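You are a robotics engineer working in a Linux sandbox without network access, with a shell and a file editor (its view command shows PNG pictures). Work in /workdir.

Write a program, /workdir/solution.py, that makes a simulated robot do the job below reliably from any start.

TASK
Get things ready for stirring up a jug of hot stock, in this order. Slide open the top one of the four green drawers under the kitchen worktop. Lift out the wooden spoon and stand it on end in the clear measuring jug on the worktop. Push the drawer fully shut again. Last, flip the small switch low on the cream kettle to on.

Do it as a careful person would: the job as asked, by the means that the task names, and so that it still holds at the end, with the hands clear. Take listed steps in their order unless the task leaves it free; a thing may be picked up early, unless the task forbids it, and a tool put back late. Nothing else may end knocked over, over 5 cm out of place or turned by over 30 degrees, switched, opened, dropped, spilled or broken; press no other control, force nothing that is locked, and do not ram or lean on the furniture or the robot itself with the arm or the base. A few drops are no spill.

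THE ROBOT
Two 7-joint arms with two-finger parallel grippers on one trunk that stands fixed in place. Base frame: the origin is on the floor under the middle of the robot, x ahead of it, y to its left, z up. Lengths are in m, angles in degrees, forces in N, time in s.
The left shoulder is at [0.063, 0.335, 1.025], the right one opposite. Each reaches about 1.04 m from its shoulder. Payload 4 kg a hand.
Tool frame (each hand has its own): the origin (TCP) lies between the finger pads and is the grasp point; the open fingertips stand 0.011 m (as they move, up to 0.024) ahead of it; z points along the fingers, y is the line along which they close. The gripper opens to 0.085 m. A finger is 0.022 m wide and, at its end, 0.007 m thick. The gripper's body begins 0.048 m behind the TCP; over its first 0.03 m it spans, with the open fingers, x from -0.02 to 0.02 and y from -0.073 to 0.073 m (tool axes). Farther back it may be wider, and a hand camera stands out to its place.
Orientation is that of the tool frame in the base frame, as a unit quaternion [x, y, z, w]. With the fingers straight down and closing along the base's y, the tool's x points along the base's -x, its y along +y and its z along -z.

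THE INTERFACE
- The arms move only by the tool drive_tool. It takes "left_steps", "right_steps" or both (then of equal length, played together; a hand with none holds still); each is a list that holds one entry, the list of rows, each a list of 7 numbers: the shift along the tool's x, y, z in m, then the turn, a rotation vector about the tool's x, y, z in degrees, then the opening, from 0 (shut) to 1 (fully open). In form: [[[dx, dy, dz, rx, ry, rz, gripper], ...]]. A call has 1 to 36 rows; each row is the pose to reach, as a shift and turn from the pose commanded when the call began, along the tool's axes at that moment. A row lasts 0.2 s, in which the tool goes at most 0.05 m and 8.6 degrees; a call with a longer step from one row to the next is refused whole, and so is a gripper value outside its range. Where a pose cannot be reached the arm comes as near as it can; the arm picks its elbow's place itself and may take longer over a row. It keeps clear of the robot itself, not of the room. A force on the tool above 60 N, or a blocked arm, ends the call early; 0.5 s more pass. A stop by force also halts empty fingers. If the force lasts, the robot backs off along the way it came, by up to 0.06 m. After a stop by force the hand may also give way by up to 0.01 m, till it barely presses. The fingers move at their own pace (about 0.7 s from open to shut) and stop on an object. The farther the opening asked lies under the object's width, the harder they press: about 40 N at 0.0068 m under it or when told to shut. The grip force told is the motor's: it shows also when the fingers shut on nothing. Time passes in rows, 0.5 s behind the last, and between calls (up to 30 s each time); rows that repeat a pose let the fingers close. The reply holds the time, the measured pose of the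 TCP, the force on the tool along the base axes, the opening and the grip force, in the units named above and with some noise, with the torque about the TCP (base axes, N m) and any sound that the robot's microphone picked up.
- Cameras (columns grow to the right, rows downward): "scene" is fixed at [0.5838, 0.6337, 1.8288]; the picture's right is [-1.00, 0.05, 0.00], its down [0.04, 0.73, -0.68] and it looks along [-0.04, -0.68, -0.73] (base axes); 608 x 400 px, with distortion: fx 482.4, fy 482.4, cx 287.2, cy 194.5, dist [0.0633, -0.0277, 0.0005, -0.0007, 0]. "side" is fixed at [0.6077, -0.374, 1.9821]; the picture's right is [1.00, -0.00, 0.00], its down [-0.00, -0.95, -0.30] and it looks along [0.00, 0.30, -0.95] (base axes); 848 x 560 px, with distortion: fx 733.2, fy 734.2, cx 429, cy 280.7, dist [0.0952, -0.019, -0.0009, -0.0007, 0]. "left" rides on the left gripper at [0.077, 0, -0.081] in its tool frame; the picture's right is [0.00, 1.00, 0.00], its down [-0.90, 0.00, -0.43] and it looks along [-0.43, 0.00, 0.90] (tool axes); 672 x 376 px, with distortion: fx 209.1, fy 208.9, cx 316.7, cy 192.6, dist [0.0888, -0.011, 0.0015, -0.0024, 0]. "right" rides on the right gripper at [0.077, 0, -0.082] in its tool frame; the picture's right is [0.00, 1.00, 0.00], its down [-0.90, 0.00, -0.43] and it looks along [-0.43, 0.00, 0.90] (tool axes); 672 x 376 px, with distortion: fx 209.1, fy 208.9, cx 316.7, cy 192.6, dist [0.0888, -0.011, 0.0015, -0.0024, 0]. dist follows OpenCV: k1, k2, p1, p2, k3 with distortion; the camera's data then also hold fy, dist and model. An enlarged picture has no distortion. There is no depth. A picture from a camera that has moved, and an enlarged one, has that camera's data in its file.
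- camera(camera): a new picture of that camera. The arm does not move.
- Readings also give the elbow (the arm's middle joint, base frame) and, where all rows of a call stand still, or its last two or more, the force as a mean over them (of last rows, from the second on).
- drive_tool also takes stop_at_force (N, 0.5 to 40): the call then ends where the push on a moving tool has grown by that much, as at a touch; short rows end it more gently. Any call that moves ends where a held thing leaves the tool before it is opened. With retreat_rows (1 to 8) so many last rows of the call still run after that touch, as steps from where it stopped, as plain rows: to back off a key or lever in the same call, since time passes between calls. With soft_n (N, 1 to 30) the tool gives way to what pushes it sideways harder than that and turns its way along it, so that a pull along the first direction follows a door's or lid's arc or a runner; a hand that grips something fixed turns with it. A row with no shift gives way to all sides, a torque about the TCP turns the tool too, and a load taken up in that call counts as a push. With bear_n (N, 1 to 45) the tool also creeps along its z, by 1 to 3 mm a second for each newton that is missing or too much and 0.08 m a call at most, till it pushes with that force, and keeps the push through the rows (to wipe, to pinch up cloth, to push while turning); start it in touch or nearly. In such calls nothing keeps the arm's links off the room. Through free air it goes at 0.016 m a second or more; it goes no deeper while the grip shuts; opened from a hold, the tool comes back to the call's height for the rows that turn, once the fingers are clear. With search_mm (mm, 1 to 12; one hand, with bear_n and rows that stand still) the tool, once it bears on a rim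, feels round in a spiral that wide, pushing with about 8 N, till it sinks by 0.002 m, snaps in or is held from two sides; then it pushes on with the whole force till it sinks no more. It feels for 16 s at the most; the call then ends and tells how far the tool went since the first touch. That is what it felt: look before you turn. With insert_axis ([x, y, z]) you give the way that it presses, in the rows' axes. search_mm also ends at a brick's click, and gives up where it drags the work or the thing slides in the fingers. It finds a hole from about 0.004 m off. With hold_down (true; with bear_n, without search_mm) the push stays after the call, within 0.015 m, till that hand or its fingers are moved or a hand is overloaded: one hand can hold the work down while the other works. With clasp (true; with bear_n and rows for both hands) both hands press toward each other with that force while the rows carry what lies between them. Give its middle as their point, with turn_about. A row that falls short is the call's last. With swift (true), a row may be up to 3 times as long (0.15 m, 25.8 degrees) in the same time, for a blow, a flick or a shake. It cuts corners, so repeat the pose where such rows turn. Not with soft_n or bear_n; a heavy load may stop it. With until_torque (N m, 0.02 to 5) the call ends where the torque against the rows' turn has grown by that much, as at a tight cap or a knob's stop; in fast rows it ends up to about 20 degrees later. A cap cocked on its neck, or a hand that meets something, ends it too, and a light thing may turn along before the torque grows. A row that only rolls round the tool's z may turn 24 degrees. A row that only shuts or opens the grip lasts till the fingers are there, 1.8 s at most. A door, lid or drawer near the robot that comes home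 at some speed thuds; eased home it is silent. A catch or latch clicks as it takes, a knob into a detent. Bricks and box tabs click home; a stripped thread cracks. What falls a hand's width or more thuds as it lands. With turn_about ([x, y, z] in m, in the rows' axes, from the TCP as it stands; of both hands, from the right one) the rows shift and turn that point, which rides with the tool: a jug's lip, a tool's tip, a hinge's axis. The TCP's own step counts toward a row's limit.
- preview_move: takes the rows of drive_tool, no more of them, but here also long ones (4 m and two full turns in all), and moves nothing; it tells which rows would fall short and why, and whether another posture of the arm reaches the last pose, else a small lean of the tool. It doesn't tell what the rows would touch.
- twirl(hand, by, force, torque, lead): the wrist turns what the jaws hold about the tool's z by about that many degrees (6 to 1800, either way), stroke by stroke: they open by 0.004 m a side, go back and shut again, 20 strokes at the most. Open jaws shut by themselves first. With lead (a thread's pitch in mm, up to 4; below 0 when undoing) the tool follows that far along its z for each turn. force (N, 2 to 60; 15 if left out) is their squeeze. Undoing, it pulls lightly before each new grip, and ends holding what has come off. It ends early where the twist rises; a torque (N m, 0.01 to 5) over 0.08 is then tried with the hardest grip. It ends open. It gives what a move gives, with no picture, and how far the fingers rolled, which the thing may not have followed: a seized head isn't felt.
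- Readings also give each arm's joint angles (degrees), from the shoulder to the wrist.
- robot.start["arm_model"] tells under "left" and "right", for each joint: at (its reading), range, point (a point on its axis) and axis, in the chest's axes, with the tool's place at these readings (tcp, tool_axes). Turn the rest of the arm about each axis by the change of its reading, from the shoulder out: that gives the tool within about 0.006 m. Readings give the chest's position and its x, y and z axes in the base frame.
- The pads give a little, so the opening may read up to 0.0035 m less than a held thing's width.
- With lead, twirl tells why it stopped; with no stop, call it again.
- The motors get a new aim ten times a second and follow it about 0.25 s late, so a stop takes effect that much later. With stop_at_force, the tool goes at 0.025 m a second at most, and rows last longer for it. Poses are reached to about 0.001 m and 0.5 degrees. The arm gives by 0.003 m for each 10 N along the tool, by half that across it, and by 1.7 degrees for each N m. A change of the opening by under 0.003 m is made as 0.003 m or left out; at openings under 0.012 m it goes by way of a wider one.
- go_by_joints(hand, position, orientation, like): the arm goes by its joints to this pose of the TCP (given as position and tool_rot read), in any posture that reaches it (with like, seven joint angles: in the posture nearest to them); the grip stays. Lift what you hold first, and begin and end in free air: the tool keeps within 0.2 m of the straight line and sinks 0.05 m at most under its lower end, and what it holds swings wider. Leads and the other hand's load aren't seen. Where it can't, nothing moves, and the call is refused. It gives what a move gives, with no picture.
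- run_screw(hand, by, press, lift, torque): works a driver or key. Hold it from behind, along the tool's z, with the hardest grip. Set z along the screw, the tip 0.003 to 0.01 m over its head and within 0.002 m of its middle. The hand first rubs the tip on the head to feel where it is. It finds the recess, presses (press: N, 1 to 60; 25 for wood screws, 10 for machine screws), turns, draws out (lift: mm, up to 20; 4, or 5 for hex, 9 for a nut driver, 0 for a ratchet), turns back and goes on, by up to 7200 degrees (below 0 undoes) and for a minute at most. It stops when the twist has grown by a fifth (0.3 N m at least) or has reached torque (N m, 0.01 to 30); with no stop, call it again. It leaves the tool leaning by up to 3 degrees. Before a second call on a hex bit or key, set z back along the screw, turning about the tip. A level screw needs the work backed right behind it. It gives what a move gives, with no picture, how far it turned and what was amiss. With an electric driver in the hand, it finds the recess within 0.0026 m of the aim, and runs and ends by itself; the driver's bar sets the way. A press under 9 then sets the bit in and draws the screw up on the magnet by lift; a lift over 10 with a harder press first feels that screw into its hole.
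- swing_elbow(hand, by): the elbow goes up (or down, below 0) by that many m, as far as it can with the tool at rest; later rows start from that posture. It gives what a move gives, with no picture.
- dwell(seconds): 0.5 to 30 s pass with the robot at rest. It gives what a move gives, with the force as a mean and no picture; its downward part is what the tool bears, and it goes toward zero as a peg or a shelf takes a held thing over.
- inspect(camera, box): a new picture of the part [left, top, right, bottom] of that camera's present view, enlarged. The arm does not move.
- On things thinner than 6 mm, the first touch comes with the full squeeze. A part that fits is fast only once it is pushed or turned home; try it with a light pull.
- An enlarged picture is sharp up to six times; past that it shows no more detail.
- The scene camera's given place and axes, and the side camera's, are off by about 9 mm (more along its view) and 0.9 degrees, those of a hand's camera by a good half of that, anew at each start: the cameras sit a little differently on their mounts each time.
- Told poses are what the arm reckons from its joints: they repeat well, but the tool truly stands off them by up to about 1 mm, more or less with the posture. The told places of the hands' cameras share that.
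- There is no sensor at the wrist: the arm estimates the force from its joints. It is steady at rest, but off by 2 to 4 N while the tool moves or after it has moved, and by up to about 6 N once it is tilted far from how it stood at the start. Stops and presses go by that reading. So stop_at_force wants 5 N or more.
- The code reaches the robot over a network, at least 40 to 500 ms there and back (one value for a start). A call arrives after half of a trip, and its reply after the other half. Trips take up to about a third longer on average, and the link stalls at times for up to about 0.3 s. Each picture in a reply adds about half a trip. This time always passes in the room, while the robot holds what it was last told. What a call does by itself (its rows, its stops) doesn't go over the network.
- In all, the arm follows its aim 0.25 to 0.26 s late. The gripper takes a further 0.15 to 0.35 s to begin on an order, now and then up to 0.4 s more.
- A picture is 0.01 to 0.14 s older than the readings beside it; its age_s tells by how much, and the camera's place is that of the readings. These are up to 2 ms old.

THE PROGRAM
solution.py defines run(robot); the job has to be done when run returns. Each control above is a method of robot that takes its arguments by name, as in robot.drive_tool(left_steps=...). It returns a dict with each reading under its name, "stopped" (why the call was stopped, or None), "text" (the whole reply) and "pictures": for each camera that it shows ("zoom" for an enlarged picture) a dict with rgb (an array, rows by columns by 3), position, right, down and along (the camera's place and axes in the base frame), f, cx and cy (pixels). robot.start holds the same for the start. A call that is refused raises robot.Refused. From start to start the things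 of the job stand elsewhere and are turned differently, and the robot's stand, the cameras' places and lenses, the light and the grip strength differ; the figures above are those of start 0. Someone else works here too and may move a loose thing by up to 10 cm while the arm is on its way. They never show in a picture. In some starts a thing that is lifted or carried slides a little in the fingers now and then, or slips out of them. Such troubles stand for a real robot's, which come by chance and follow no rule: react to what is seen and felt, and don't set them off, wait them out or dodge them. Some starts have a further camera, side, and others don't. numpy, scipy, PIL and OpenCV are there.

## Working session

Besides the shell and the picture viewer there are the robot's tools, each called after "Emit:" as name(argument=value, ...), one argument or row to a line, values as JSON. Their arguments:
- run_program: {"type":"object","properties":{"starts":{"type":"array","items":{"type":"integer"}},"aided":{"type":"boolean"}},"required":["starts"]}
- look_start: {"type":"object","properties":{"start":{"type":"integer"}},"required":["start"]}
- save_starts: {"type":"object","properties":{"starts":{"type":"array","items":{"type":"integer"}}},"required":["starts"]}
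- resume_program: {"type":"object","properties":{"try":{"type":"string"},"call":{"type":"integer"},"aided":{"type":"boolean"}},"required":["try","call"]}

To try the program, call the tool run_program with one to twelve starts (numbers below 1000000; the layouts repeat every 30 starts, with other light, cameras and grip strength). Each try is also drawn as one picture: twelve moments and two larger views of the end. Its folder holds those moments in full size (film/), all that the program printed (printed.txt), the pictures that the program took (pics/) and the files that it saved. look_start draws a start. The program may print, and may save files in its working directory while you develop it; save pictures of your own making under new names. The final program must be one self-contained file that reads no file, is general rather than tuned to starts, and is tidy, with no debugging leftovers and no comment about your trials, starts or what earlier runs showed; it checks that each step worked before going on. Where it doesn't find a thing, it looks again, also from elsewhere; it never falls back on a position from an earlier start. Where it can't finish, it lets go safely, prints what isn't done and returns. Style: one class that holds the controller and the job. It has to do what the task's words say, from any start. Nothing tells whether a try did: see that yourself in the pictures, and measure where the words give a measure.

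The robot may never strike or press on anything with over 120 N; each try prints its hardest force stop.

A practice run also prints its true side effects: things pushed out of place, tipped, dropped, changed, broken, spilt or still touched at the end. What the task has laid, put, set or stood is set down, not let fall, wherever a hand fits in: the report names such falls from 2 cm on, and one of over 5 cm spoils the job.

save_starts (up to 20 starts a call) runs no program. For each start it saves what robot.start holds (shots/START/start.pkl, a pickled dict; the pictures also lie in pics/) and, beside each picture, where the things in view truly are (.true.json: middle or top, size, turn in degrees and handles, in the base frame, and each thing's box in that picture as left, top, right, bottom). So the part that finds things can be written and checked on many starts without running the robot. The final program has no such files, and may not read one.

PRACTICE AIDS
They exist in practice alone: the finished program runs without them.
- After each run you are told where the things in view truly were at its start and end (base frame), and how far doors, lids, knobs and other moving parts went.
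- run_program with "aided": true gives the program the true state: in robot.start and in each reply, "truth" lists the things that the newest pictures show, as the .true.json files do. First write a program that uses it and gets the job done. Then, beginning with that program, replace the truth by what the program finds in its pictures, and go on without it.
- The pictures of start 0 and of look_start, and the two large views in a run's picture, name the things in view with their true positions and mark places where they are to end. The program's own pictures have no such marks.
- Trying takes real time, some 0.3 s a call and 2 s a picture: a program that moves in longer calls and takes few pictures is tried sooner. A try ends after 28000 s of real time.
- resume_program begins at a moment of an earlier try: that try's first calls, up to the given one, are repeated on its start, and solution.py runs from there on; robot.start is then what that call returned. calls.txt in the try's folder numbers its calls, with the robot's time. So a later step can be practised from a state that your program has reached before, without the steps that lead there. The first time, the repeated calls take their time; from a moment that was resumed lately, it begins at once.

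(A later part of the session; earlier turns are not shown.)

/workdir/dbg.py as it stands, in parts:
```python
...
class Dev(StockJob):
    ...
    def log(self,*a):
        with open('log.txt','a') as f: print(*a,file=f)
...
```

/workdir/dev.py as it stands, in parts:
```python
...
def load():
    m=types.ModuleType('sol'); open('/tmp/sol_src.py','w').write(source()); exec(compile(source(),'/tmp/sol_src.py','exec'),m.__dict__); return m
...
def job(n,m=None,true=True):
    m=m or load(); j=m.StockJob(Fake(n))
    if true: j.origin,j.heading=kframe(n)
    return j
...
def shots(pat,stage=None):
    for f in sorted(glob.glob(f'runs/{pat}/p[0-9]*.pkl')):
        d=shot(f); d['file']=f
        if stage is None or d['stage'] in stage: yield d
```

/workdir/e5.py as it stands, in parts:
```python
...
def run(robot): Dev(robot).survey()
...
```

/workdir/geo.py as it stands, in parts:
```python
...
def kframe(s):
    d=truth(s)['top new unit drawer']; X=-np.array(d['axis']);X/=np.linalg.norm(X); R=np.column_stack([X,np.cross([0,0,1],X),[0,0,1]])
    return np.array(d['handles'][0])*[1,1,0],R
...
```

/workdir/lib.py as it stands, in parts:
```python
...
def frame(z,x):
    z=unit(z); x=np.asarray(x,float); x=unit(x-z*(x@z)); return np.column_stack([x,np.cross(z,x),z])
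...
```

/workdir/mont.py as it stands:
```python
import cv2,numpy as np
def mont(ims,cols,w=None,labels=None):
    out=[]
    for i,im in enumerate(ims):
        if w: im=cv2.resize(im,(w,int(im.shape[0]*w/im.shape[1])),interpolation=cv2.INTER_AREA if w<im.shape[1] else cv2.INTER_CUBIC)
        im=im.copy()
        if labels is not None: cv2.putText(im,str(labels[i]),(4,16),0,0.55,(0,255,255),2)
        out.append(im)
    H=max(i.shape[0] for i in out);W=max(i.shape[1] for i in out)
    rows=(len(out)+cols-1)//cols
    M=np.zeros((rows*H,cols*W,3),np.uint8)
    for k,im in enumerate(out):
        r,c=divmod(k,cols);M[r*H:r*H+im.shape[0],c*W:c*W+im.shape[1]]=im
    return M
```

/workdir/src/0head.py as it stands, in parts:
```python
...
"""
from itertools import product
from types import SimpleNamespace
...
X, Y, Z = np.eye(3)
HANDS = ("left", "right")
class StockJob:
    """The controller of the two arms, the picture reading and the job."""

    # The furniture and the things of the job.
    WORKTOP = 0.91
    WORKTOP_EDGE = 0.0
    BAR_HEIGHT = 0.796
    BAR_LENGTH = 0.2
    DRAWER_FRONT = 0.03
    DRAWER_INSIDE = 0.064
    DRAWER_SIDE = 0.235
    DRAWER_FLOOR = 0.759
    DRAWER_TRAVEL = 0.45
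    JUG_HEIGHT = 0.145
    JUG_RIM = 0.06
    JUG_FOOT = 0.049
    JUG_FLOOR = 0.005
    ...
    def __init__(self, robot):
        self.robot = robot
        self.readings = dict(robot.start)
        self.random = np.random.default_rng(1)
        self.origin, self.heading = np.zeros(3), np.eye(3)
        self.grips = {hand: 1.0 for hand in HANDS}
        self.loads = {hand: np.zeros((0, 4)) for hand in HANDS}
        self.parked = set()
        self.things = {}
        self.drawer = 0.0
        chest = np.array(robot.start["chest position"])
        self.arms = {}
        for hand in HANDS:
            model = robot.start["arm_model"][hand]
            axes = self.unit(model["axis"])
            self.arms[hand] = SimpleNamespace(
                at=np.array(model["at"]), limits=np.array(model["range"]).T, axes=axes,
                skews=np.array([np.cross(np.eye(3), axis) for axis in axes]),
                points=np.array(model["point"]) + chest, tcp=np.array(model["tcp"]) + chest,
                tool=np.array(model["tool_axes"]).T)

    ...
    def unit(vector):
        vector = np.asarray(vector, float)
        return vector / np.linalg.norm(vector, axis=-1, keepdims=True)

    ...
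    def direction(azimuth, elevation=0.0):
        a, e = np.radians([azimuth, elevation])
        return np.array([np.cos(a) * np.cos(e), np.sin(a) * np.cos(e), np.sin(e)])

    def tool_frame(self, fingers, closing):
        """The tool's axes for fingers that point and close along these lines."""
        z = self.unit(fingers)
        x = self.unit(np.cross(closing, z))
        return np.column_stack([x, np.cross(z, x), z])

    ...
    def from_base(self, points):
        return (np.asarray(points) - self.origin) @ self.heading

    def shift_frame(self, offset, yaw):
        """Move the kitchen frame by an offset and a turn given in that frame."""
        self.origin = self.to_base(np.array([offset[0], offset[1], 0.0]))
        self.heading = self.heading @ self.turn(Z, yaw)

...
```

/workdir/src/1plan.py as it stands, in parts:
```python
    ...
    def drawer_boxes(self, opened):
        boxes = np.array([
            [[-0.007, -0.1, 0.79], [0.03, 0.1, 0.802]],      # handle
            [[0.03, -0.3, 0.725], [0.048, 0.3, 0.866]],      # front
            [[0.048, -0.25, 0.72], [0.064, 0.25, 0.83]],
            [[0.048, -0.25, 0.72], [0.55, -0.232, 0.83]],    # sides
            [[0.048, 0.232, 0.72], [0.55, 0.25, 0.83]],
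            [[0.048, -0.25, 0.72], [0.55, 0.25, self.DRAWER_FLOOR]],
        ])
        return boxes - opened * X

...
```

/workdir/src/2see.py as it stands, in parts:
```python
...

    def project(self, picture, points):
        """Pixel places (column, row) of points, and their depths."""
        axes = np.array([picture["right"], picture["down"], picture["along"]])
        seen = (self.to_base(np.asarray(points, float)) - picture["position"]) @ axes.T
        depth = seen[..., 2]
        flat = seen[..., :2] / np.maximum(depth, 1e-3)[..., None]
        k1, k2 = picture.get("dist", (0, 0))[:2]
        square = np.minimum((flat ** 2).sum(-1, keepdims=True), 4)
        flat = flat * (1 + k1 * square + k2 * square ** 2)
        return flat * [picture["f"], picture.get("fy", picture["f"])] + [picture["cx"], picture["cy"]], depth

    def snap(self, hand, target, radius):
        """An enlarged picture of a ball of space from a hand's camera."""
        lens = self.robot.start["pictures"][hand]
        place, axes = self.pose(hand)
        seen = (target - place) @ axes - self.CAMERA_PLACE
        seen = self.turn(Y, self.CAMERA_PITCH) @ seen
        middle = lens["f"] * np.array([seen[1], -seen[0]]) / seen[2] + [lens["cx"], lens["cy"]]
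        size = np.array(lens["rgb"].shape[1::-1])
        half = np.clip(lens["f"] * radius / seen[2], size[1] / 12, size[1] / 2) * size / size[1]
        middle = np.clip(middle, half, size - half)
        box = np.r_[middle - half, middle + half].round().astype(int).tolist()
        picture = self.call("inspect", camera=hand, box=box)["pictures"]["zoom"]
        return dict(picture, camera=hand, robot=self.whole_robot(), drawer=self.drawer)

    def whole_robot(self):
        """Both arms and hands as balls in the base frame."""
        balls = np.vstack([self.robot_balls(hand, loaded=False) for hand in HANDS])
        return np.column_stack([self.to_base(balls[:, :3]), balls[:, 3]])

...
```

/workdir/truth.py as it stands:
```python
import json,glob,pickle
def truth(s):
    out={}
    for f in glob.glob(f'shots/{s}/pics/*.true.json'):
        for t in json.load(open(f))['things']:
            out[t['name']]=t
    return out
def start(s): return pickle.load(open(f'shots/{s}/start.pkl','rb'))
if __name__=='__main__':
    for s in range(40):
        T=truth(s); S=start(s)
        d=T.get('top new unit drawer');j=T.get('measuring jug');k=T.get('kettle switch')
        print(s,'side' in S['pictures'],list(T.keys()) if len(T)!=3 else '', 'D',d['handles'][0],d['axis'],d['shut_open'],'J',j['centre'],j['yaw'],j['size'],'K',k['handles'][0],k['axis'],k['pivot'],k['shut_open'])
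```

View /workdir/v/a.png

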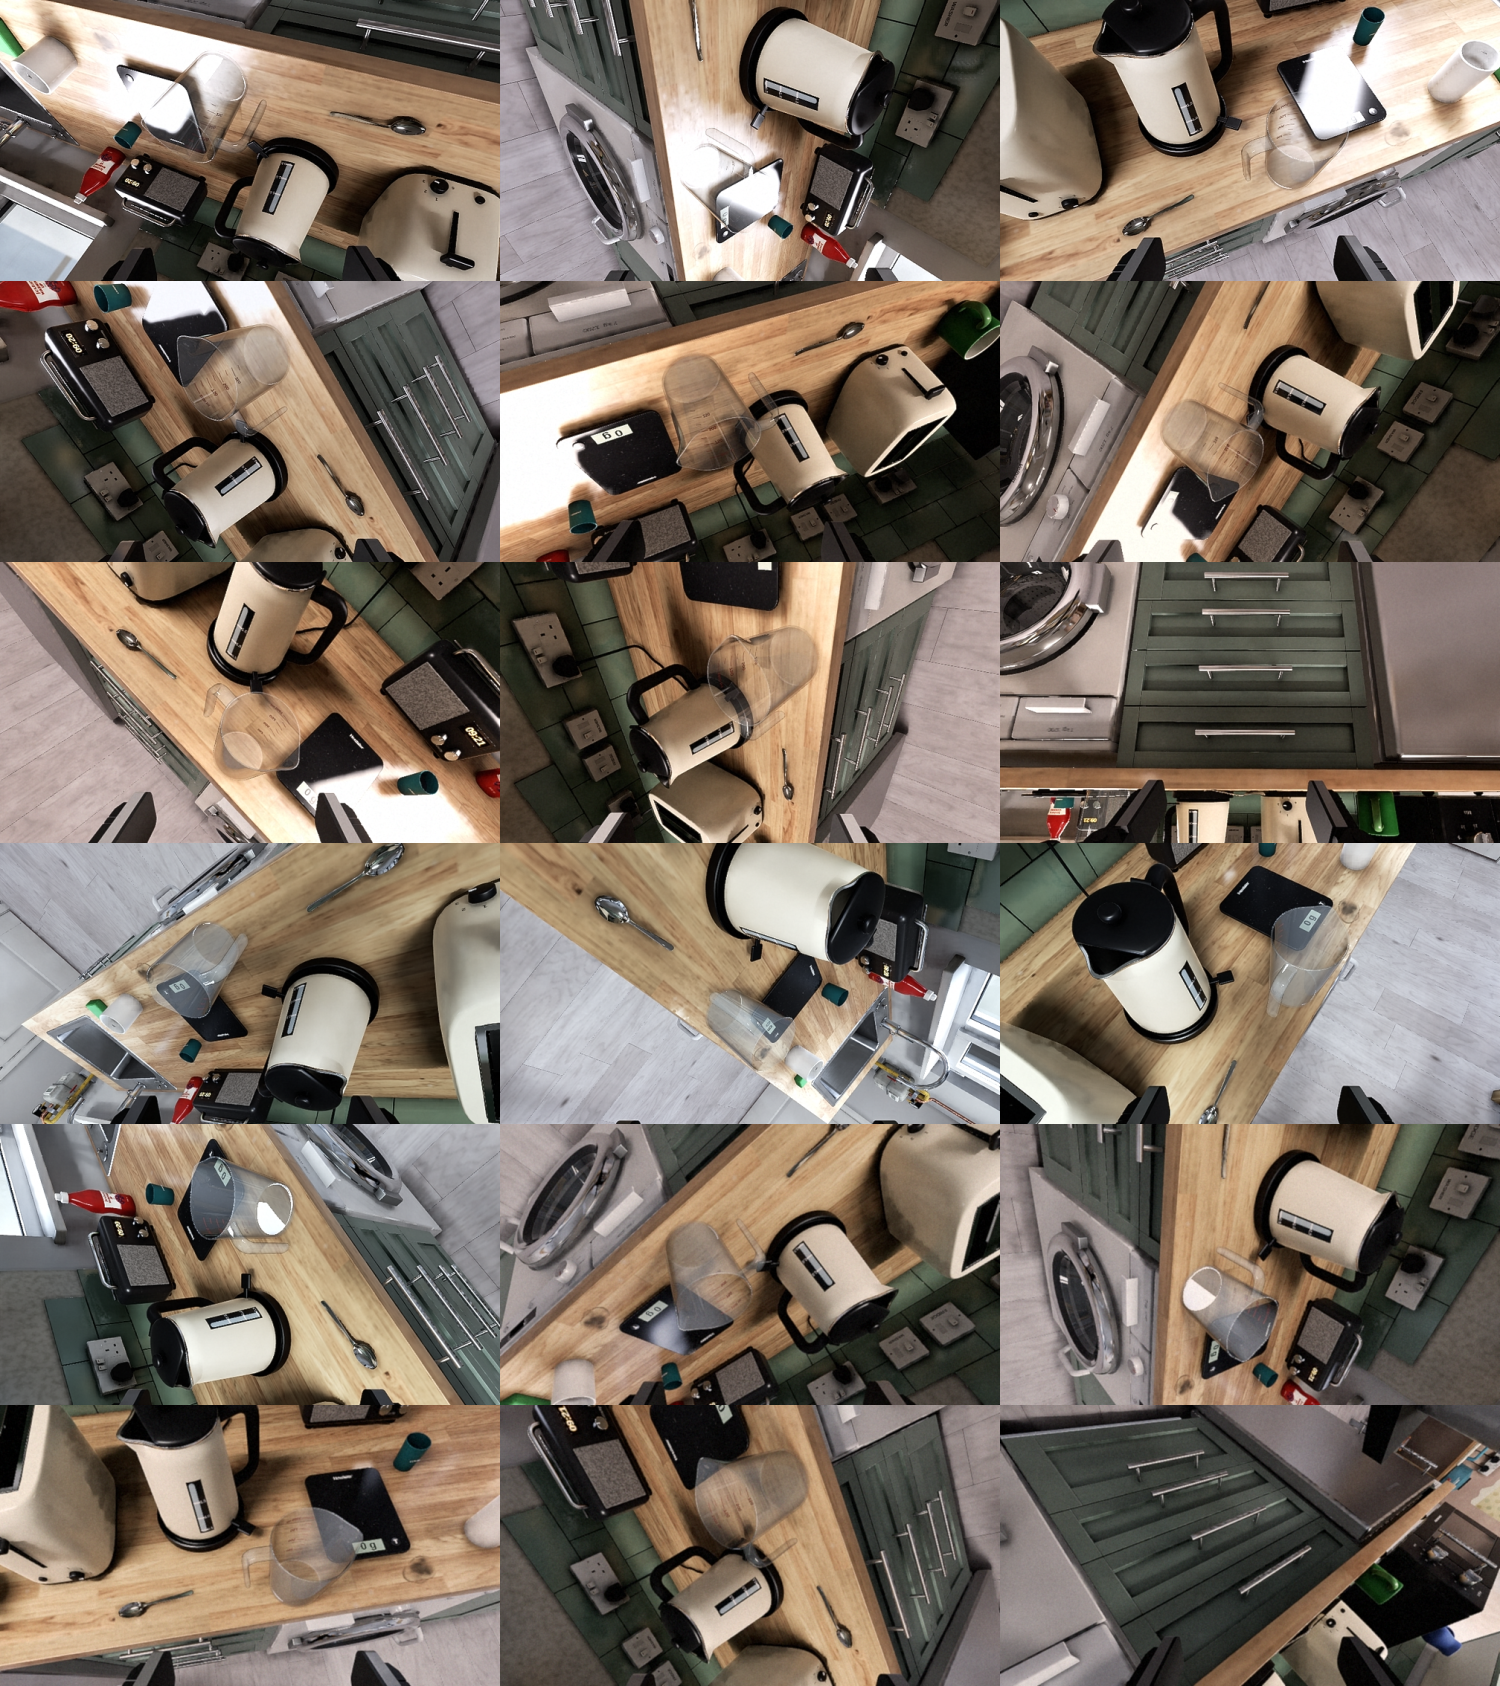

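```bash
cd /workdir && python3 - <<'EOF'
s=open('src/2see.py').read()
a=s.index("    def project(");b=s.index("    def snap(")
s=s[:a]+'''    def viewpoint(self, picture):
        """A picture's eye and its axes (right, down, along) in the kitchen frame."""
        error = self.mounts.get(picture["camera"], np.zeros(6))
        axes = np.column_stack([picture["right"], picture["down"], picture["along"]])
        eye = picture["position"] + axes @ error[:3]
        return self.from_base(eye), self.heading.T @ axes @ Rotation.from_rotvec(error[3:]).as_matrix()

    def project(self, picture, points):
        """Pixel places (column, row) of points; those behind the camera fall far outside."""
        eye, axes = self.viewpoint(picture)
        seen = (points - eye) @ axes
        pixels = seen[..., :2] / np.maximum(seen[..., 2:], 1e-4) * picture["f"]
        return np.clip(pixels + [picture["cx"], picture["cy"]], -1e4, 1e4)

    def rays(self, picture, pixels):
        eye, axes = self.viewpoint(picture)
        flat = (pixels - [picture["cx"], picture["cy"]]) / picture["f"]
        return eye, self.unit(flat @ axes[:, :2].T + axes[:, 2])

    def calibrate(self, pictures):
        """Find how the hands' cameras sit, so that their rays to shared details meet."""
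        sift, matcher = cv2.SIFT_create(1500, contrastThreshold=0.015), cv2.BFMatcher()
        details = []
        for picture in pictures:
            grey = cv2.cvtColor(picture["rgb"], cv2.COLOR_RGB2GRAY)
            keys, codes = sift.detectAndCompute(grey, np.uint8(~self.robot_mask(picture)))
            if len(keys) > 20:
                details.append((picture, np.array([key.pt for key in keys]) - 0.25, np.sqrt(codes)))
        pairs = []
        for (first, here, codes), (second, there, others) in combinations(details, 2):
            links = np.array([(best.queryIdx, best.trainIdx) for best, next_best in
                              matcher.knnMatch(codes, others, k=2) if best.distance < 0.75 * next_best.distance])
            if len(links) > 8:
                pairs.append((first, here[links[:, 0]], second, there[links[:, 1]]))
        spread = np.repeat([0.004, np.radians(0.4)], 3)

        def misses(errors, scale):
            self.mounts = dict(zip(HANDS, errors.reshape(2, 6) * spread))
            found = [errors]
            for first, here, second, there in pairs:
                (eye, out), (far_eye, back) = self.rays(first, here), self.rays(second, there)
                normals = np.cross(far_eye - eye, out), np.cross(far_eye - eye, back)
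                miss = (normals[0] * back).sum(1) / np.linalg.norm(np.hstack(normals), axis=1) / scale
                found.append(np.sign(miss) * np.sqrt(np.log1p(miss ** 2)))
            return np.concatenate(found)

        errors = np.zeros(12)
        for scale in (0.01, 0.004, 0.0015):
            fit = least_squares(misses, errors, args=(scale,), max_nfev=25)
            errors = fit.x
        self.dbg = fit, pairs, spread
        misses(errors, 1)

    def robot_mask(self, picture):
        """Where the robot's arms and hands may be in a picture."""
        mask = np.zeros(picture["rgb"].shape[:2], np.uint8)
        eye, axes = self.viewpoint(picture)
        centres, radii = self.from_base(picture["robot"][:, :3]), picture["robot"][:, 3]
        ring = np.array([self.direction(angle) for angle in range(0, 360, 30)])
        for centre, radius in zip(centres, radii):
            if (centre - eye) @ axes[:, 2] > radius + 0.01:
                outline = centre + 1.15 * radius * ring @ self.tool_frame(centre - eye, axes[:, 0]).T
                cv2.fillConvexPoly(mask, self.project(picture, outline).astype(np.int32), 1)
        return mask > 0

'''+s[b:]
open('src/2see.py','w').write(s)
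s=open('src/0head.py').read()
s=s.replace("from itertools import product","from itertools import combinations, product").replace("        self.things = {}\n","        self.things = {}\n        self.mounts = {}\n")
open('src/0head.py','w').write(s)
EOF
cat >> dev.py <<'EOF'
def runjob(run,m=None):
    """job object in the true frame and the run's pictures by stage"""
    n=int(run.split('start')[1]); j=job(n%30,m); P=[]
    for d in shots(run):
        j.readings.update(d['read']); p=d['pic']; p.update(camera=d['camera'],drawer=d['drawer'],robot=j.whole_robot(),stage=d['stage'],truth={t['name']:t for t in d['truth'] or []},file=d['file'],read=d['read']); P.append(p)
    return j,P
def runs(pat): return [f[5:] for f in sorted(glob.glob('runs/'+pat))]
EOF
cat > t6.py <<'EOF'
from dev import *
np.set_printoptions(suppress=True,linewidth=200,precision=1)
m=load(); U=np.array([1000]*3+[573]*3)
def height(j):
    out=[]
    for a,h,b,t in j.dbg[1]:
        (e,u),(f,v)=j.rays(a,h),j.rays(b,t); n=np.cross(u,v); k=(np.cross(f-e,v)*n).sum(1)/(n*n).sum(1); P=e+u*k[:,None]
        ok=(np.abs(n@(f-e))/np.linalg.norm(n,axis=1)<.002)&(np.abs(P[:,2]-.91)<.008)&(P[:,0]>0)&(np.linalg.norm(n,axis=1)>.2); out+=list(P[ok,2])
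    return len(out),round((np.median(out)-.91)*1000,1),round(np.std(out)*1000,1)
for r in runs('011_*'):
    j,P=runjob(r,m); C=[p for p in P if p['stage'][:3]=='cal']
    for name,S in (('all',C),('left',[p for p in C if p['camera']=='left']),('right',[p for p in C if p['camera']=='right'])):
        j.mounts={}; t=time.time(); j.calibrate(S); fit,pairs,sp=j.dbg
        sd=np.sqrt(np.diag(np.linalg.inv(fit.jac.T@fit.jac))).reshape(2,6)*sp*U
        print(r,name,[j.mounts[h]*U for h in m.HANDS if name in('all',h)],'sd',sd.max(0) if name=='all' else sd.min(0),(np.abs(fit.fun)<1).sum(),height(j),round(time.time()-t,1))
EOF
python3 t6.py | sed 's/array//g;s/np.float64//g;s/  */ /g'
```

```text
011_start16 all [([ 2.6, 1. , 1.4, -0.3, -1.4, 4.5]), ([ 1.7, 2.8, 12.9, -2.9, -1.8, 2. ])] sd [0.2 0.4 1.1 0.3 0.3 0.6] 1318 (530, (-0.0), (2.3)) 7.5
011_start16 left [([ 2.4, 1.2, 0.6, -0.2, -0.2, 1.6])] sd [0.4 0.6 2. 0.4 0.9 2.1] 327 (127, (-1.5), (2.2)) 1.5
011_start16 right [([ 1.2, 3.4, 11.2, -2.7, -0.2, -2.4])] sd [0.4 0.5 1.7 0.4 0.9 2.2] 432 (95, (-0.2), (2.3)) 2.7
011_start17 all [([-1.4, -0.3, -2.2, 0. , 6.2, 3.2]), ([ 6.5, 1.5, -8.6, -2.5, 2.6, -4.3])] sd [0.3 0.4 1.1 0.3 0.3 0.6] 1488 (754, (-1.8), (2.2)) 12.8
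011_start17 left [([-1.5, 0.6, -4. , 0.1, 6.2, 3.4])] sd [0.4 0.6 2.1 0.5 0.9 2. ] 395 (207, (-0.3), (1.5)) 2.7
011_start17 right [([ 6.6, 1.7, -8.6, -2.5, 2.1, -2.5])] sd [0.7 0.8 2.3 0.5 1.3 2.6] 318 (144, (-0.3), (2.0)) 1.4
011_start24 all [([-4.9, 3.7, 7. , -1.4, 1.3, -2.4]), ([-0.6, -2.2, 1.7, -3.4, -4. , -2.1])] sd [0.2 0.3 0.9 0.3 0.3 0.7] 1431 (575, (-1.0), (2.2)) 4.1
011_start24 left [([-4.3, 3.4, 8.5, -1.2, -0.4, 1.3])] sd [0.3 0.5 1.4 0.4 0.7 1.5] 692 (307, (-1.1), (1.7)) 2.1
011_start24 right [([-0.5, -1.5, 1.7, -2.6, -4.9, 0.7])] sd [0.4 0.5 1.6 0.3 0.8 2. ] 350 (82, (-1.2), (3.1)) 1.9
011_start29 all [([-2.8, -3.4, -2.5, -2.5, 2.3, 1.2]), ([-5.1, -2.5, 1.2, 0.2, -5.8, 2.9])] sd [0.3 0.4 1.2 0.3 0.3 0.7] 975 (366, (-1.5), (2.4)) 6.2
011_start29 left [([-2.9, -2.9, -3.3, -2.3, 2.5, 0.6])] sd [0.3 0.6 1.9 0.3 0.7 1.6] 390 (187, (-0.4), (1.3)) 1.3
011_start29 right [([-5.7, -1.3, -1. , 0.3, -4.1, -0.8])] sd [0.4 0.6 1.8 0.4 0.8 1.8] 360 (58, (1.3), (2.6)) 1.7
011_start5 all [([-3. , 1.1, 2.1, 2.2, 3.8, 3. ]), ([-4.6, -0.5, -2.2, 3.3, -2.9, 6.9])] sd [0.2 0.4 1.1 0.3 0.3 0.6] 1079 (283, (-1.5), (2.5)) 7.5
011_start5 left [([-3.2, 1.7, -0.2, 2.4, 4.4, 1.6])] sd [0.3 0.6 1.8 0.3 0.5 1.3] 374 (92, (-1.9), (1.7)) 1.3
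011_start5 right [([-5.3, -1. , 0.2, 3.4, -1.4, 3.6])] sd [0.4 0.5 1.7 0.4 0.8 1.7] 389 (66, (-1.4), (2.6)) 2.3
```

```bash
cd /workdir
cat >> dev.py <<'EOF'
def startpics(j):
    out=[]
    for name,p in j.robot.start['pictures'].items():
        K=np.array([[p['f'],0,p['cx']],[0,p.get('fy',p['f']),p['cy']],[0,0,1]]);K2=K.copy();K2[1,1]=K[0,0]
        q={k:v for k,v in p.items() if k not in('dist','fy')}; q['rgb']=cv2.undistort(p['rgb'],K,p.get('dist',np.zeros(5)),None,K2)
        q.update(camera=name,robot=j.whole_robot(),drawer=0.0); out.append(q)
    return out
EOF
cat > t7.py <<'EOF'
from dev import *
np.set_printoptions(suppress=True,linewidth=200,precision=2)
m=load()
def grid(x,y,z): return np.stack(np.meshgrid(*[np.linspace(*v,12) for v in (x,y,z)]),-1).reshape(-1,3)
R={'top':grid((.02,.1),(-.2,.2),(.91,.91)),'face':grid((0,0),(-.3,.3),(.88,.9)),'floor':grid((-.3,-.1),(-.3,.3),(0,0)),'green':grid((.03,.03),(-.28,.28),(.3,.75)),'wash':grid((.03,.03),(-.42,-.33),(.3,.75)),'fridge':grid((.0,.0),(.35,.5),(.3,.75))}
V={k:[] for k in R}
for s in range(40):
    j=job(s,m)
    for p in startpics(j):
        if p['camera'] not in m.HANDS: continue
        L=np.log(cv2.GaussianBlur(p['rgb'],(0,0),1)+10.); mk=j.robot_mask(p)
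        for k,P in R.items():
            u=j.project(p,P).round().astype(int); ok=(u>=0).all(1)&(u<[672,376]).all(1); u=u[ok]; u=u[~mk[u[:,1],u[:,0]]]
            if len(u)>300: l=np.median(L[u[:,1],u[:,0]],0); V[k].append([l[1],l[0]-l[2],l[1]-l[0],l[1]-l[2]])
for k,v in V.items(): print(k,len(v),*[n+str(np.percentile(np.array(v)[:,i],[0,10,50,90,100])) for i,n in enumerate(('G','R-B','G-R','G-B'))])
from mont import mont
ims=[]
for s in (1,2,5,17,24,27):
    j=job(s,m)
    for p in startpics(j):
        if p['camera'] in m.HANDS:
            im=p['rgb'][...,::-1].copy(); mk=j.robot_mask(p); im[mk,0]=160; ims.append(im)
cv2.imwrite('v/a.png',mont(ims,4,380))
EOF
python3 t7.py
```

```text
top 74 G[4.82 4.94 5.19 5.3  5.51] R-B[0.2  0.32 0.41 0.49 0.59] G-R[-0.27 -0.22 -0.17 -0.12 -0.06] G-B[0.11 0.19 0.25 0.29 0.33]
face 78 G[2.57 4.37 4.65 4.96 5.07] R-B[0.19 0.4  0.53 0.63 0.69] G-R[-0.33 -0.31 -0.26 -0.19 -0.13] G-B[0.06 0.21 0.27 0.33 0.41]
floor 80 G[4.49 4.82 5.12 5.25 5.48] R-B[-0.09 -0.03  0.04  0.12  0.16] G-R[-0.13 -0.1  -0.05 -0.02  0.02] G-B[-0.08 -0.05 -0.02  0.02  0.06]
green 80 G[3.99 4.17 4.32 4.5  5.08] R-B[-0.14 -0.06  0.01  0.11  0.49] G-R[-0.21 -0.    0.06  0.1   0.15] G-B[-0.02  0.03  0.07  0.12  0.28]
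wash 80 G[2.3  4.54 4.85 5.01 5.21] R-B[-0.1  -0.02  0.04  0.14  0.51] G-R[-0.22 -0.09 -0.04  0.    0.03] G-B[-0.07 -0.04  0.    0.05  0.28]
fridge 79 G[4.3  4.56 4.8  4.97 5.19] R-B[-0.1  -0.04  0.04  0.15  0.23] G-R[-0.16 -0.11 -0.06 -0.02  0.02] G-B[-0.11 -0.06 -0.02  0.04  0.08]
```

View /workdir/v/a.png

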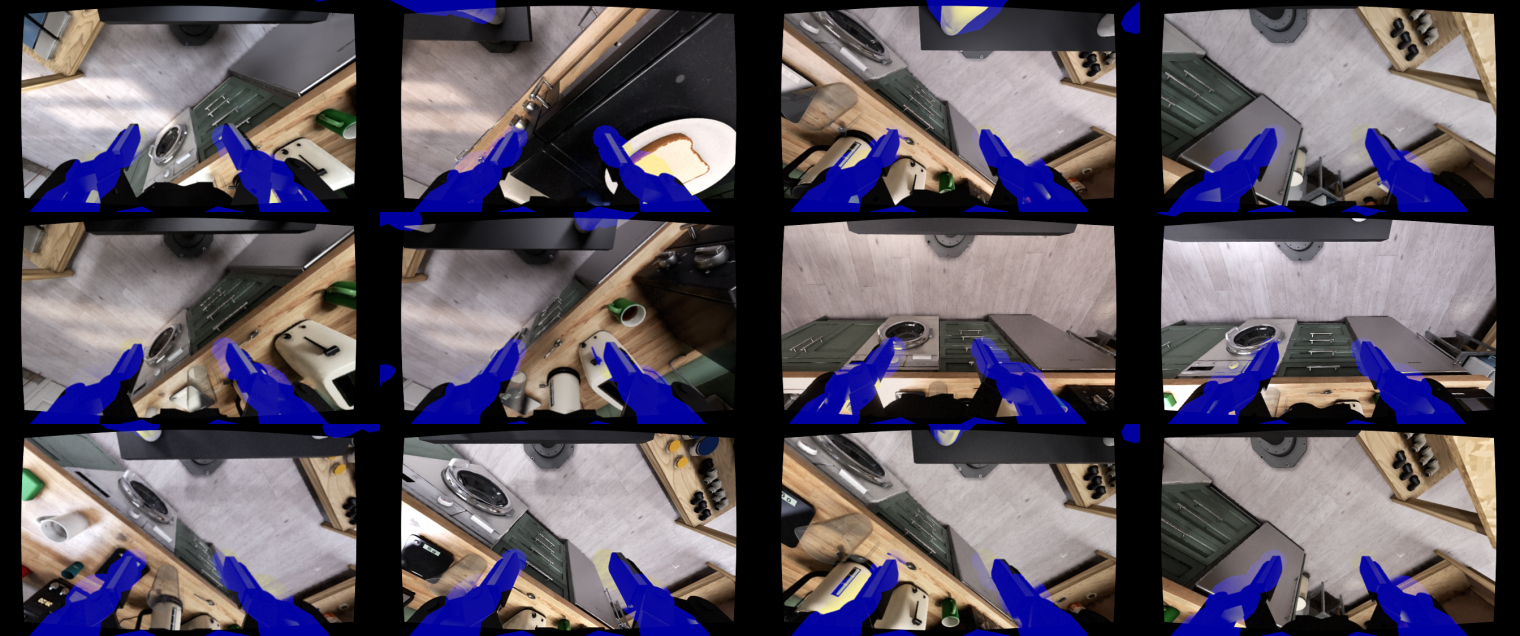

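```bash
cd /workdir && cat > t8.py <<'EOF'
from dev import *
from mont import mont
m=load(); ims=[]
import pickle,os
def cal(j,P,r):
    f=f'runs/{r}/mounts.pkl'
    if not os.path.exists(f): j.calibrate([p for p in P if p['stage'][:3]=='cal']); pickle.dump(j.mounts,open(f,'wb'))
    j.mounts=pickle.load(open(f,'rb'))
if __name__=='__main__':
  for r in ('011_start17','011_start16','011_start24'):
    j,P=runjob(r,m); cal(j,P,r); p=[p for p in P if p['stage']=='front'][0]; print(j.viewpoint(p)[0].round(2))
    for x0 in ((0,.03) if r.endswith('17') else (0,)):
        y,z=np.meshgrid(np.arange(.36,-.36,-.001),np.arange(.95,.3,-.001)); Q=np.stack([0*y+x0,y,z],-1); u=j.project(p,Q).astype(np.float32)
        im=cv2.remap(p['rgb'][...,::-1],u[...,0],u[...,1],cv2.INTER_CUBIC)
        for g in (-.3,-.1,.1,.3): im[::5,int(round((.36-g)*1000))]=(0,255,255)
        for g in (.91,.87,.796,.652,.509,.385): im[int(round((.95-g)*1000)),::5]=(0,255,255)
        ims.append(im)
  cv2.imwrite('v/a.png',mont(ims,2))
EOF
python3 t8.py; cat >> dev.py <<'EOF'
import os
def cal(j,P,r):
    f=f'runs/{r}/mounts.pkl'
    if not os.path.exists(f): j.calibrate([p for p in P if p['stage'][:3]=='cal']); pickle.dump(j.mounts,open(f,'wb'))
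    j.mounts=pickle.load(open(f,'rb'))
EOF
```

```text
[-0.42  0.01  0.91]
[-0.39  0.    0.91]
[-0.41  0.    0.91]
```

View /workdir/v/a.png

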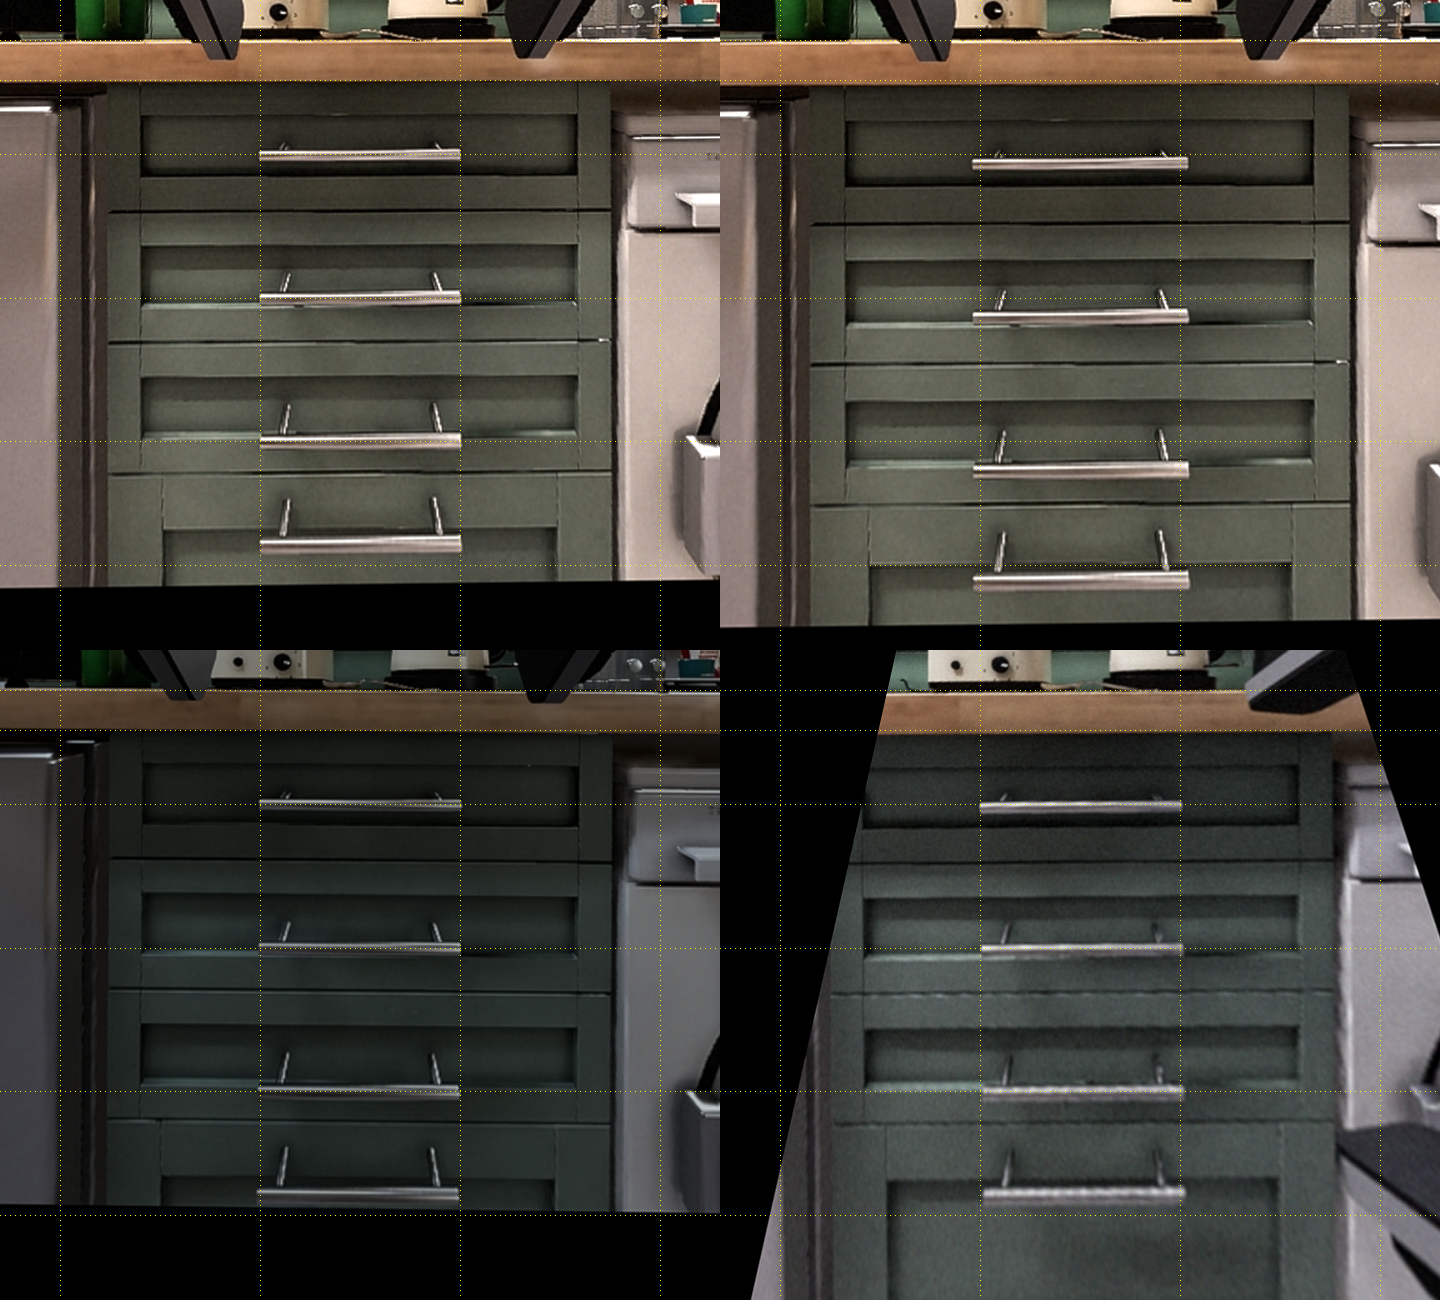

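```bash
cd /workdir && python3 - <<'EOF'
s=open('src/0head.py').read()
s=s.replace("    BAR_LENGTH = 0.2\n","    LOWER_BARS = (0.652, 0.509, 0.407)\n")
s=s.replace("[[0.03, -0.3, 0.725], [0.048, 0.3, 0.866]]","[[0.03, -0.272, 0.725], [0.048, 0.272, 0.866]]")
open('src/0head.py','w').write(s)
s=open('src/1plan.py').read()
s=s.replace("[[0.03, -0.3, 0.725], [0.048, 0.3, 0.866]],      # front","[[0.03, -0.272, 0.725], [0.048, 0.272, 0.866]],  # front")
open('src/1plan.py','w').write(s)
EOF
cat > src/2see_b.py <<'EOF'

    # ------------------------------------------------------- model fitting

    def layers(self, picture, blur):
        """Log lightness, warmth (red over blue) and greenness; nan on the robot."""
        rgb = cv2.GaussianBlur(picture["rgb"].astype(np.float32), (0, 0), blur)
        red, green, blue = np.log(rgb + 10).transpose(2, 0, 1)
        layers = np.stack([green, red - blue, green - red])
        grey = (np.abs(layers[1]) < 0.2) & (green > 4.2)
        if grey.mean() > 0.03:
            layers[1:] -= np.median(layers[1:, grey], axis=1)[:, None, None]
        layers[:, self.robot_mask(picture)] = np.nan
        return layers

    def sample(self, picture, layer, points):
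        """A layer's values where points appear in its picture; nan outside of it."""
        pixels = np.atleast_3d(self.project(picture, points)).astype(np.float32)
        return cv2.remap(layer, pixels, None, cv2.INTER_LINEAR, borderValue=[np.nan] * 4)

    @staticmethod
    def lattice(*ranges):
        return np.stack(np.meshgrid(*ranges, indexing="ij"), -1).reshape(-1, len(ranges)).astype(float)

    @staticmethod
    def moved(points, places):
        """Copies of points, turned about Z and shifted by each place (x, y, yaw)."""
        cos, sin = np.cos(np.radians(places[:, 2:3])), np.sin(np.radians(places[:, 2:3]))
        x, y, z = points.T
        return np.stack([places[:, :1] + cos * x - sin * y, places[:, 1:2] + sin * x + cos * y,
                         z + 0 * cos], -1)

    def maximise(self, score, ranges, rounds, seeds=4):
        """Search a grid, close in on its best peaks; return the best place and score."""
        def scored(places):
            return np.concatenate([score(places[k:k + 2000]) for k in range(0, len(places), 2000)])

        grid = self.lattice(*ranges)
        values = scored(grid).reshape([len(values) for values in ranges])
        peaks = np.flatnonzero(values == ndimage.maximum_filter(values, 3))
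        best = grid[peaks[np.argsort(-values.ravel()[peaks])[:seeds]]]
        offsets = self.lattice(*[np.linspace(-1, 1, 5) * (values[1] - values[0]) if len(values) > 1 else [0]
                                 for values in ranges])
        for level in range(rounds):
            places = best[:, None] + offsets * 0.5 ** level
            values = scored(places.reshape(-1, len(ranges))).reshape(len(best), -1)
            best = places[np.arange(len(best)), values.argmax(1)]
        return best[values.max(1).argmax()], values.max()

    # ------------------------------------------------------------- kitchen

    def rough_kitchen(self, pictures):
        """Lay the frame where a wooden edge runs over a green stack between grey fronts."""
        along, heights = np.linspace(-0.9, 0.5, 29), np.linspace(0.25, 0.8, 6)
        stack = self.lattice([0.03], np.linspace(-0.24, 0.24, 9), heights)
        beside = self.lattice([0.03], [-0.5, -0.4, -0.34, -0.3, 0.31, 0.35, 0.4, 0.5], heights)
        top = np.vstack([self.lattice([0.01, 0.04], along, [self.WORKTOP]), self.lattice([0], along, [0.88])])
        below = np.vstack([self.lattice([-0.015, -0.05], along, [0.86]), self.lattice([-0.2], along, [0])])
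        points = np.vstack([stack, beside, top, below])
        kinds = np.repeat(range(4), [len(stack), len(beside), len(top), len(below)])
        maps = []
        for picture in pictures:
            _, warmth, green = self.layers(picture, 1.5)
            maps.append(np.dstack([np.clip((green - 0.04) / 0.06, 0, 1), np.clip((warmth - 0.12) / 0.15, 0, 1)]))

        def score(places):
            total = 0
            for picture, layer in zip(pictures, maps):
                eye = self.viewpoint(picture)[0]
                ahead = ((eye[:2] - places[:, :2]) * self.moved(X[None], places * Z)[:, 0, :2]).sum(1)[:, None]
                passing = ahead + (points[:, 0] - ahead) * (eye[2] - 0.87) / (eye[2] - points[:, 2])
                green, wood = np.moveaxis(self.sample(picture, layer, self.moved(points, places)), -1, 0)
                votes = np.choose(kinds, [2 * green - 0.6, -2 * green, wood - 0.3, -wood])
                total += np.nansum(votes * ((passing < 0) | (kinds == 2)), 1)
            return total

        self.origin, self.heading = np.zeros(3), np.eye(3)
        place, votes = self.maximise(
            score, (np.arange(0.1, 1.15, 0.05), np.arange(-0.9, 0.91, 0.07), np.arange(-84, 85, 6)), 4, 8)
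        self.shift_frame(place[:2], place[2])
        return votes

    def fit_kitchen(self, pictures, span):
        """Settle the frame on the worktop's edge and the four bars; tell how well those show."""
        views = []
        for picture in pictures:
            eye = self.viewpoint(picture)[0]
            edge = self.lattice([0], np.linspace(-0.7, 0.3, 40), [0.87 if eye[0] < 0 else self.WORKTOP])
            bars = self.lattice([0], np.r_[-0.112:-0.1:0.004, -0.098:0.1:0.004, 0.104:0.113:0.004],
                                (self.BAR_HEIGHT, *self.LOWER_BARS)[:4 if eye[0] < -0.1 else 0])
            upward = [self.unit(np.cross(points - eye, Y)) for points in (edge, bars)]
            views.append((picture, self.layers(picture, 0.8), edge, bars, *upward))

        def contrasts(places):
            for picture, (light, warmth, _), edge, bars, up, over in views:
                inner, outer = (self.sample(picture, warmth, self.moved(edge + k * up, places))
                                for k in (0.002, -0.002))
                ridge = np.zeros((len(places), 0))
                if len(bars):
                    rows = [self.sample(picture, light, self.moved(bars + k * over, places))
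                            for k in (-0.009, -0.003, 0.003, 0.009)]
                    ridge = np.tanh(np.minimum(rows[1] - rows[0], rows[2] - rows[3]).clip(0) / 0.4)
                yield np.tanh((inner - outer) / 0.3), ridge, np.abs(bars[:, 1]) < 0.1

        def score(places):
            return sum(np.nansum(edge, 1) + 0.4 * np.nansum((ridge - 0.2) * np.where(on, 1, -2), 1)
                       for edge, ridge, on in contrasts(places))

        across, along = np.arange(-span, span, 0.005), np.arange(-span, span, 0.015)
        place, _ = self.maximise(score, (across, along, np.arange(-span, span, 0.01) * 80), 4, 3)
        shown = [np.nanmean(ridge[0, on]) for _, ridge, on in contrasts(place[None])
                 if np.isfinite(ridge).sum() > 100]
        self.shift_frame(place[:2], place[2])
        return max(shown, default=0.0)
EOF
cat > t9.py <<'EOF'
from dev import *
m=load(); out=[]
def err(j,s):
    O,R=kframe(s%30); return [*((j.origin-O)@R*1000)[:2].round(1).tolist(),round(float(np.degrees(np.arctan2(*(R.T@j.heading)[1::-1,0]))),2)]
if __name__=='__main__':
  for s in range(40):
    j=job(s,m,False); P=startpics(j); t=time.time(); v=j.rough_kitchen(P); e=err(j,s); t=time.time()-t
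    v2=j.rough_kitchen([p for p in P if p['camera'] in m.HANDS])
    print(s,e,round(v),'|',err(j,s),round(v2),end='\n' if s%2 else '     ')
  print(t)
EOF
python3 t9.py
```

```text
0 [4.4, -1.9, 0.75] 204 | [7.5, -1.9, 0.38] 180     1 [-3.5, 3.2, 0.0] 211 | [-7.1, 12.9, -0.75] 87
2 [10.3, -8.8, -0.0] 227 | [11.2, -14.1, 0.38] 112     3 [10.6, -0.0, 0.0] 170 | [10.6, -4.4, 0.38] 140
4 [4.4, 2.5, -0.38] 313 | [4.4, 2.5, -0.38] 185     5 [6.9, 17.5, 0.0] 187 | [3.4, -3.7, 0.38] 122
6 [-1.9, 5.0, 0.0] 214 | [7.5, -16.9, 0.0] 168     7 [7.5, 0.6, 0.0] 194 | [7.5, 0.6, -0.75] 110
8 [4.9, -23.8, 0.38] 202 | [-13.7, -11.4, 1.12] 141     9 [0.2, -14.1, 0.75] 206 | [-2.9, -11.0, -0.38] 127
10 [7.5, -10.6, 1.5] 213 | [1.3, -10.6, 0.0] 194     11 [1.3, -15.6, 0.0] 207 | [-1.9, -11.3, -0.75] 147
12 [1.3, -8.1, -1.12] 157 | [-5.0, -8.1, -0.38] 149     13 [-8.1, -6.3, 0.0] 243 | [-5.0, -1.9, 0.38] 149
14 [4.4, -19.4, 0.75] 313 | [4.4, -10.6, -0.38] 192     15 [7.5, -8.8, 0.38] 155 | [1.3, 8.7, 0.38] 157
16 [-5.0, 5.0, 0.38] 304 | [-11.2, 0.6, -0.75] 180     17 [-1.9, -18.8, 0.75] 196 | [-26.9, -10.0, -1.5] 142
18 [-4.6, 10.4, -0.75] 132 | [-6.8, 12.6, -1.12] 115     19 [7.5, -16.3, 0.38] 185 | [13.8, -20.6, 0.0] 161
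20 [11.8, 31.2, 0.0] 214 | [14.8, 34.3, 0.0] 151     21 [-5.0, 6.9, 0.75] 255 | [-8.1, 6.9, 0.75] 191
22 [4.4, -6.3, 0.75] 204 | [1.3, -6.3, 0.38] 170     23 [10.6, 6.2, 0.0] 254 | [-1.9, 1.9, -0.38] 156
24 [0.2, -12.2, 0.38] 179 | [-4.2, -16.6, 1.12] 144     25 [-5.0, -14.4, 0.75] 244 | [-8.1, -14.4, 0.38] 181
26 [4.4, 0.6, -0.38] 147 | [-1.9, -3.8, 0.38] 126     27 [9.6, 2.9, -1.5] 171 | [14.1, 7.3, -0.0] 117
28 [-8.1, 2.5, 0.38] 195 | [-5.0, -1.9, 1.12] 152     29 [4.0, 19.0, 0.38] 232 | [1.3, 3.1, 0.75] 178
30 [7.5, 6.9, -0.38] 147 | [-8.1, -1.9, -1.12] 121     31 [5.3, -5.7, 0.0] 282 | [0.9, -1.2, 0.38] 142
32 [1.5, -17.6, 0.38] 164 | [-16.2, -4.3, -0.0] 132     33 [7.5, -4.4, 0.0] 131 | [4.4, 8.7, 0.0] 105
34 [4.4, -19.4, -0.38] 225 | [1.3, -19.4, -0.38] 165     35 [12.6, -25.4, 0.38] 53 | [0.7, -19.6, 1.12] 45
36 [1.3, 9.4, 0.0] 242 | [-1.9, 5.0, 0.0] 167     37 [-1.9, 0.6, -0.38] 237 | [-8.1, -3.8, -1.87] 141
38 [-6.6, 0.1, 0.38] 237 | [-7.5, -5.2, -0.38] 94     39 [0.2, -14.1, -0.38] 208 | [6.8, -7.5, 0.38] 132
2.9041597843170166
```

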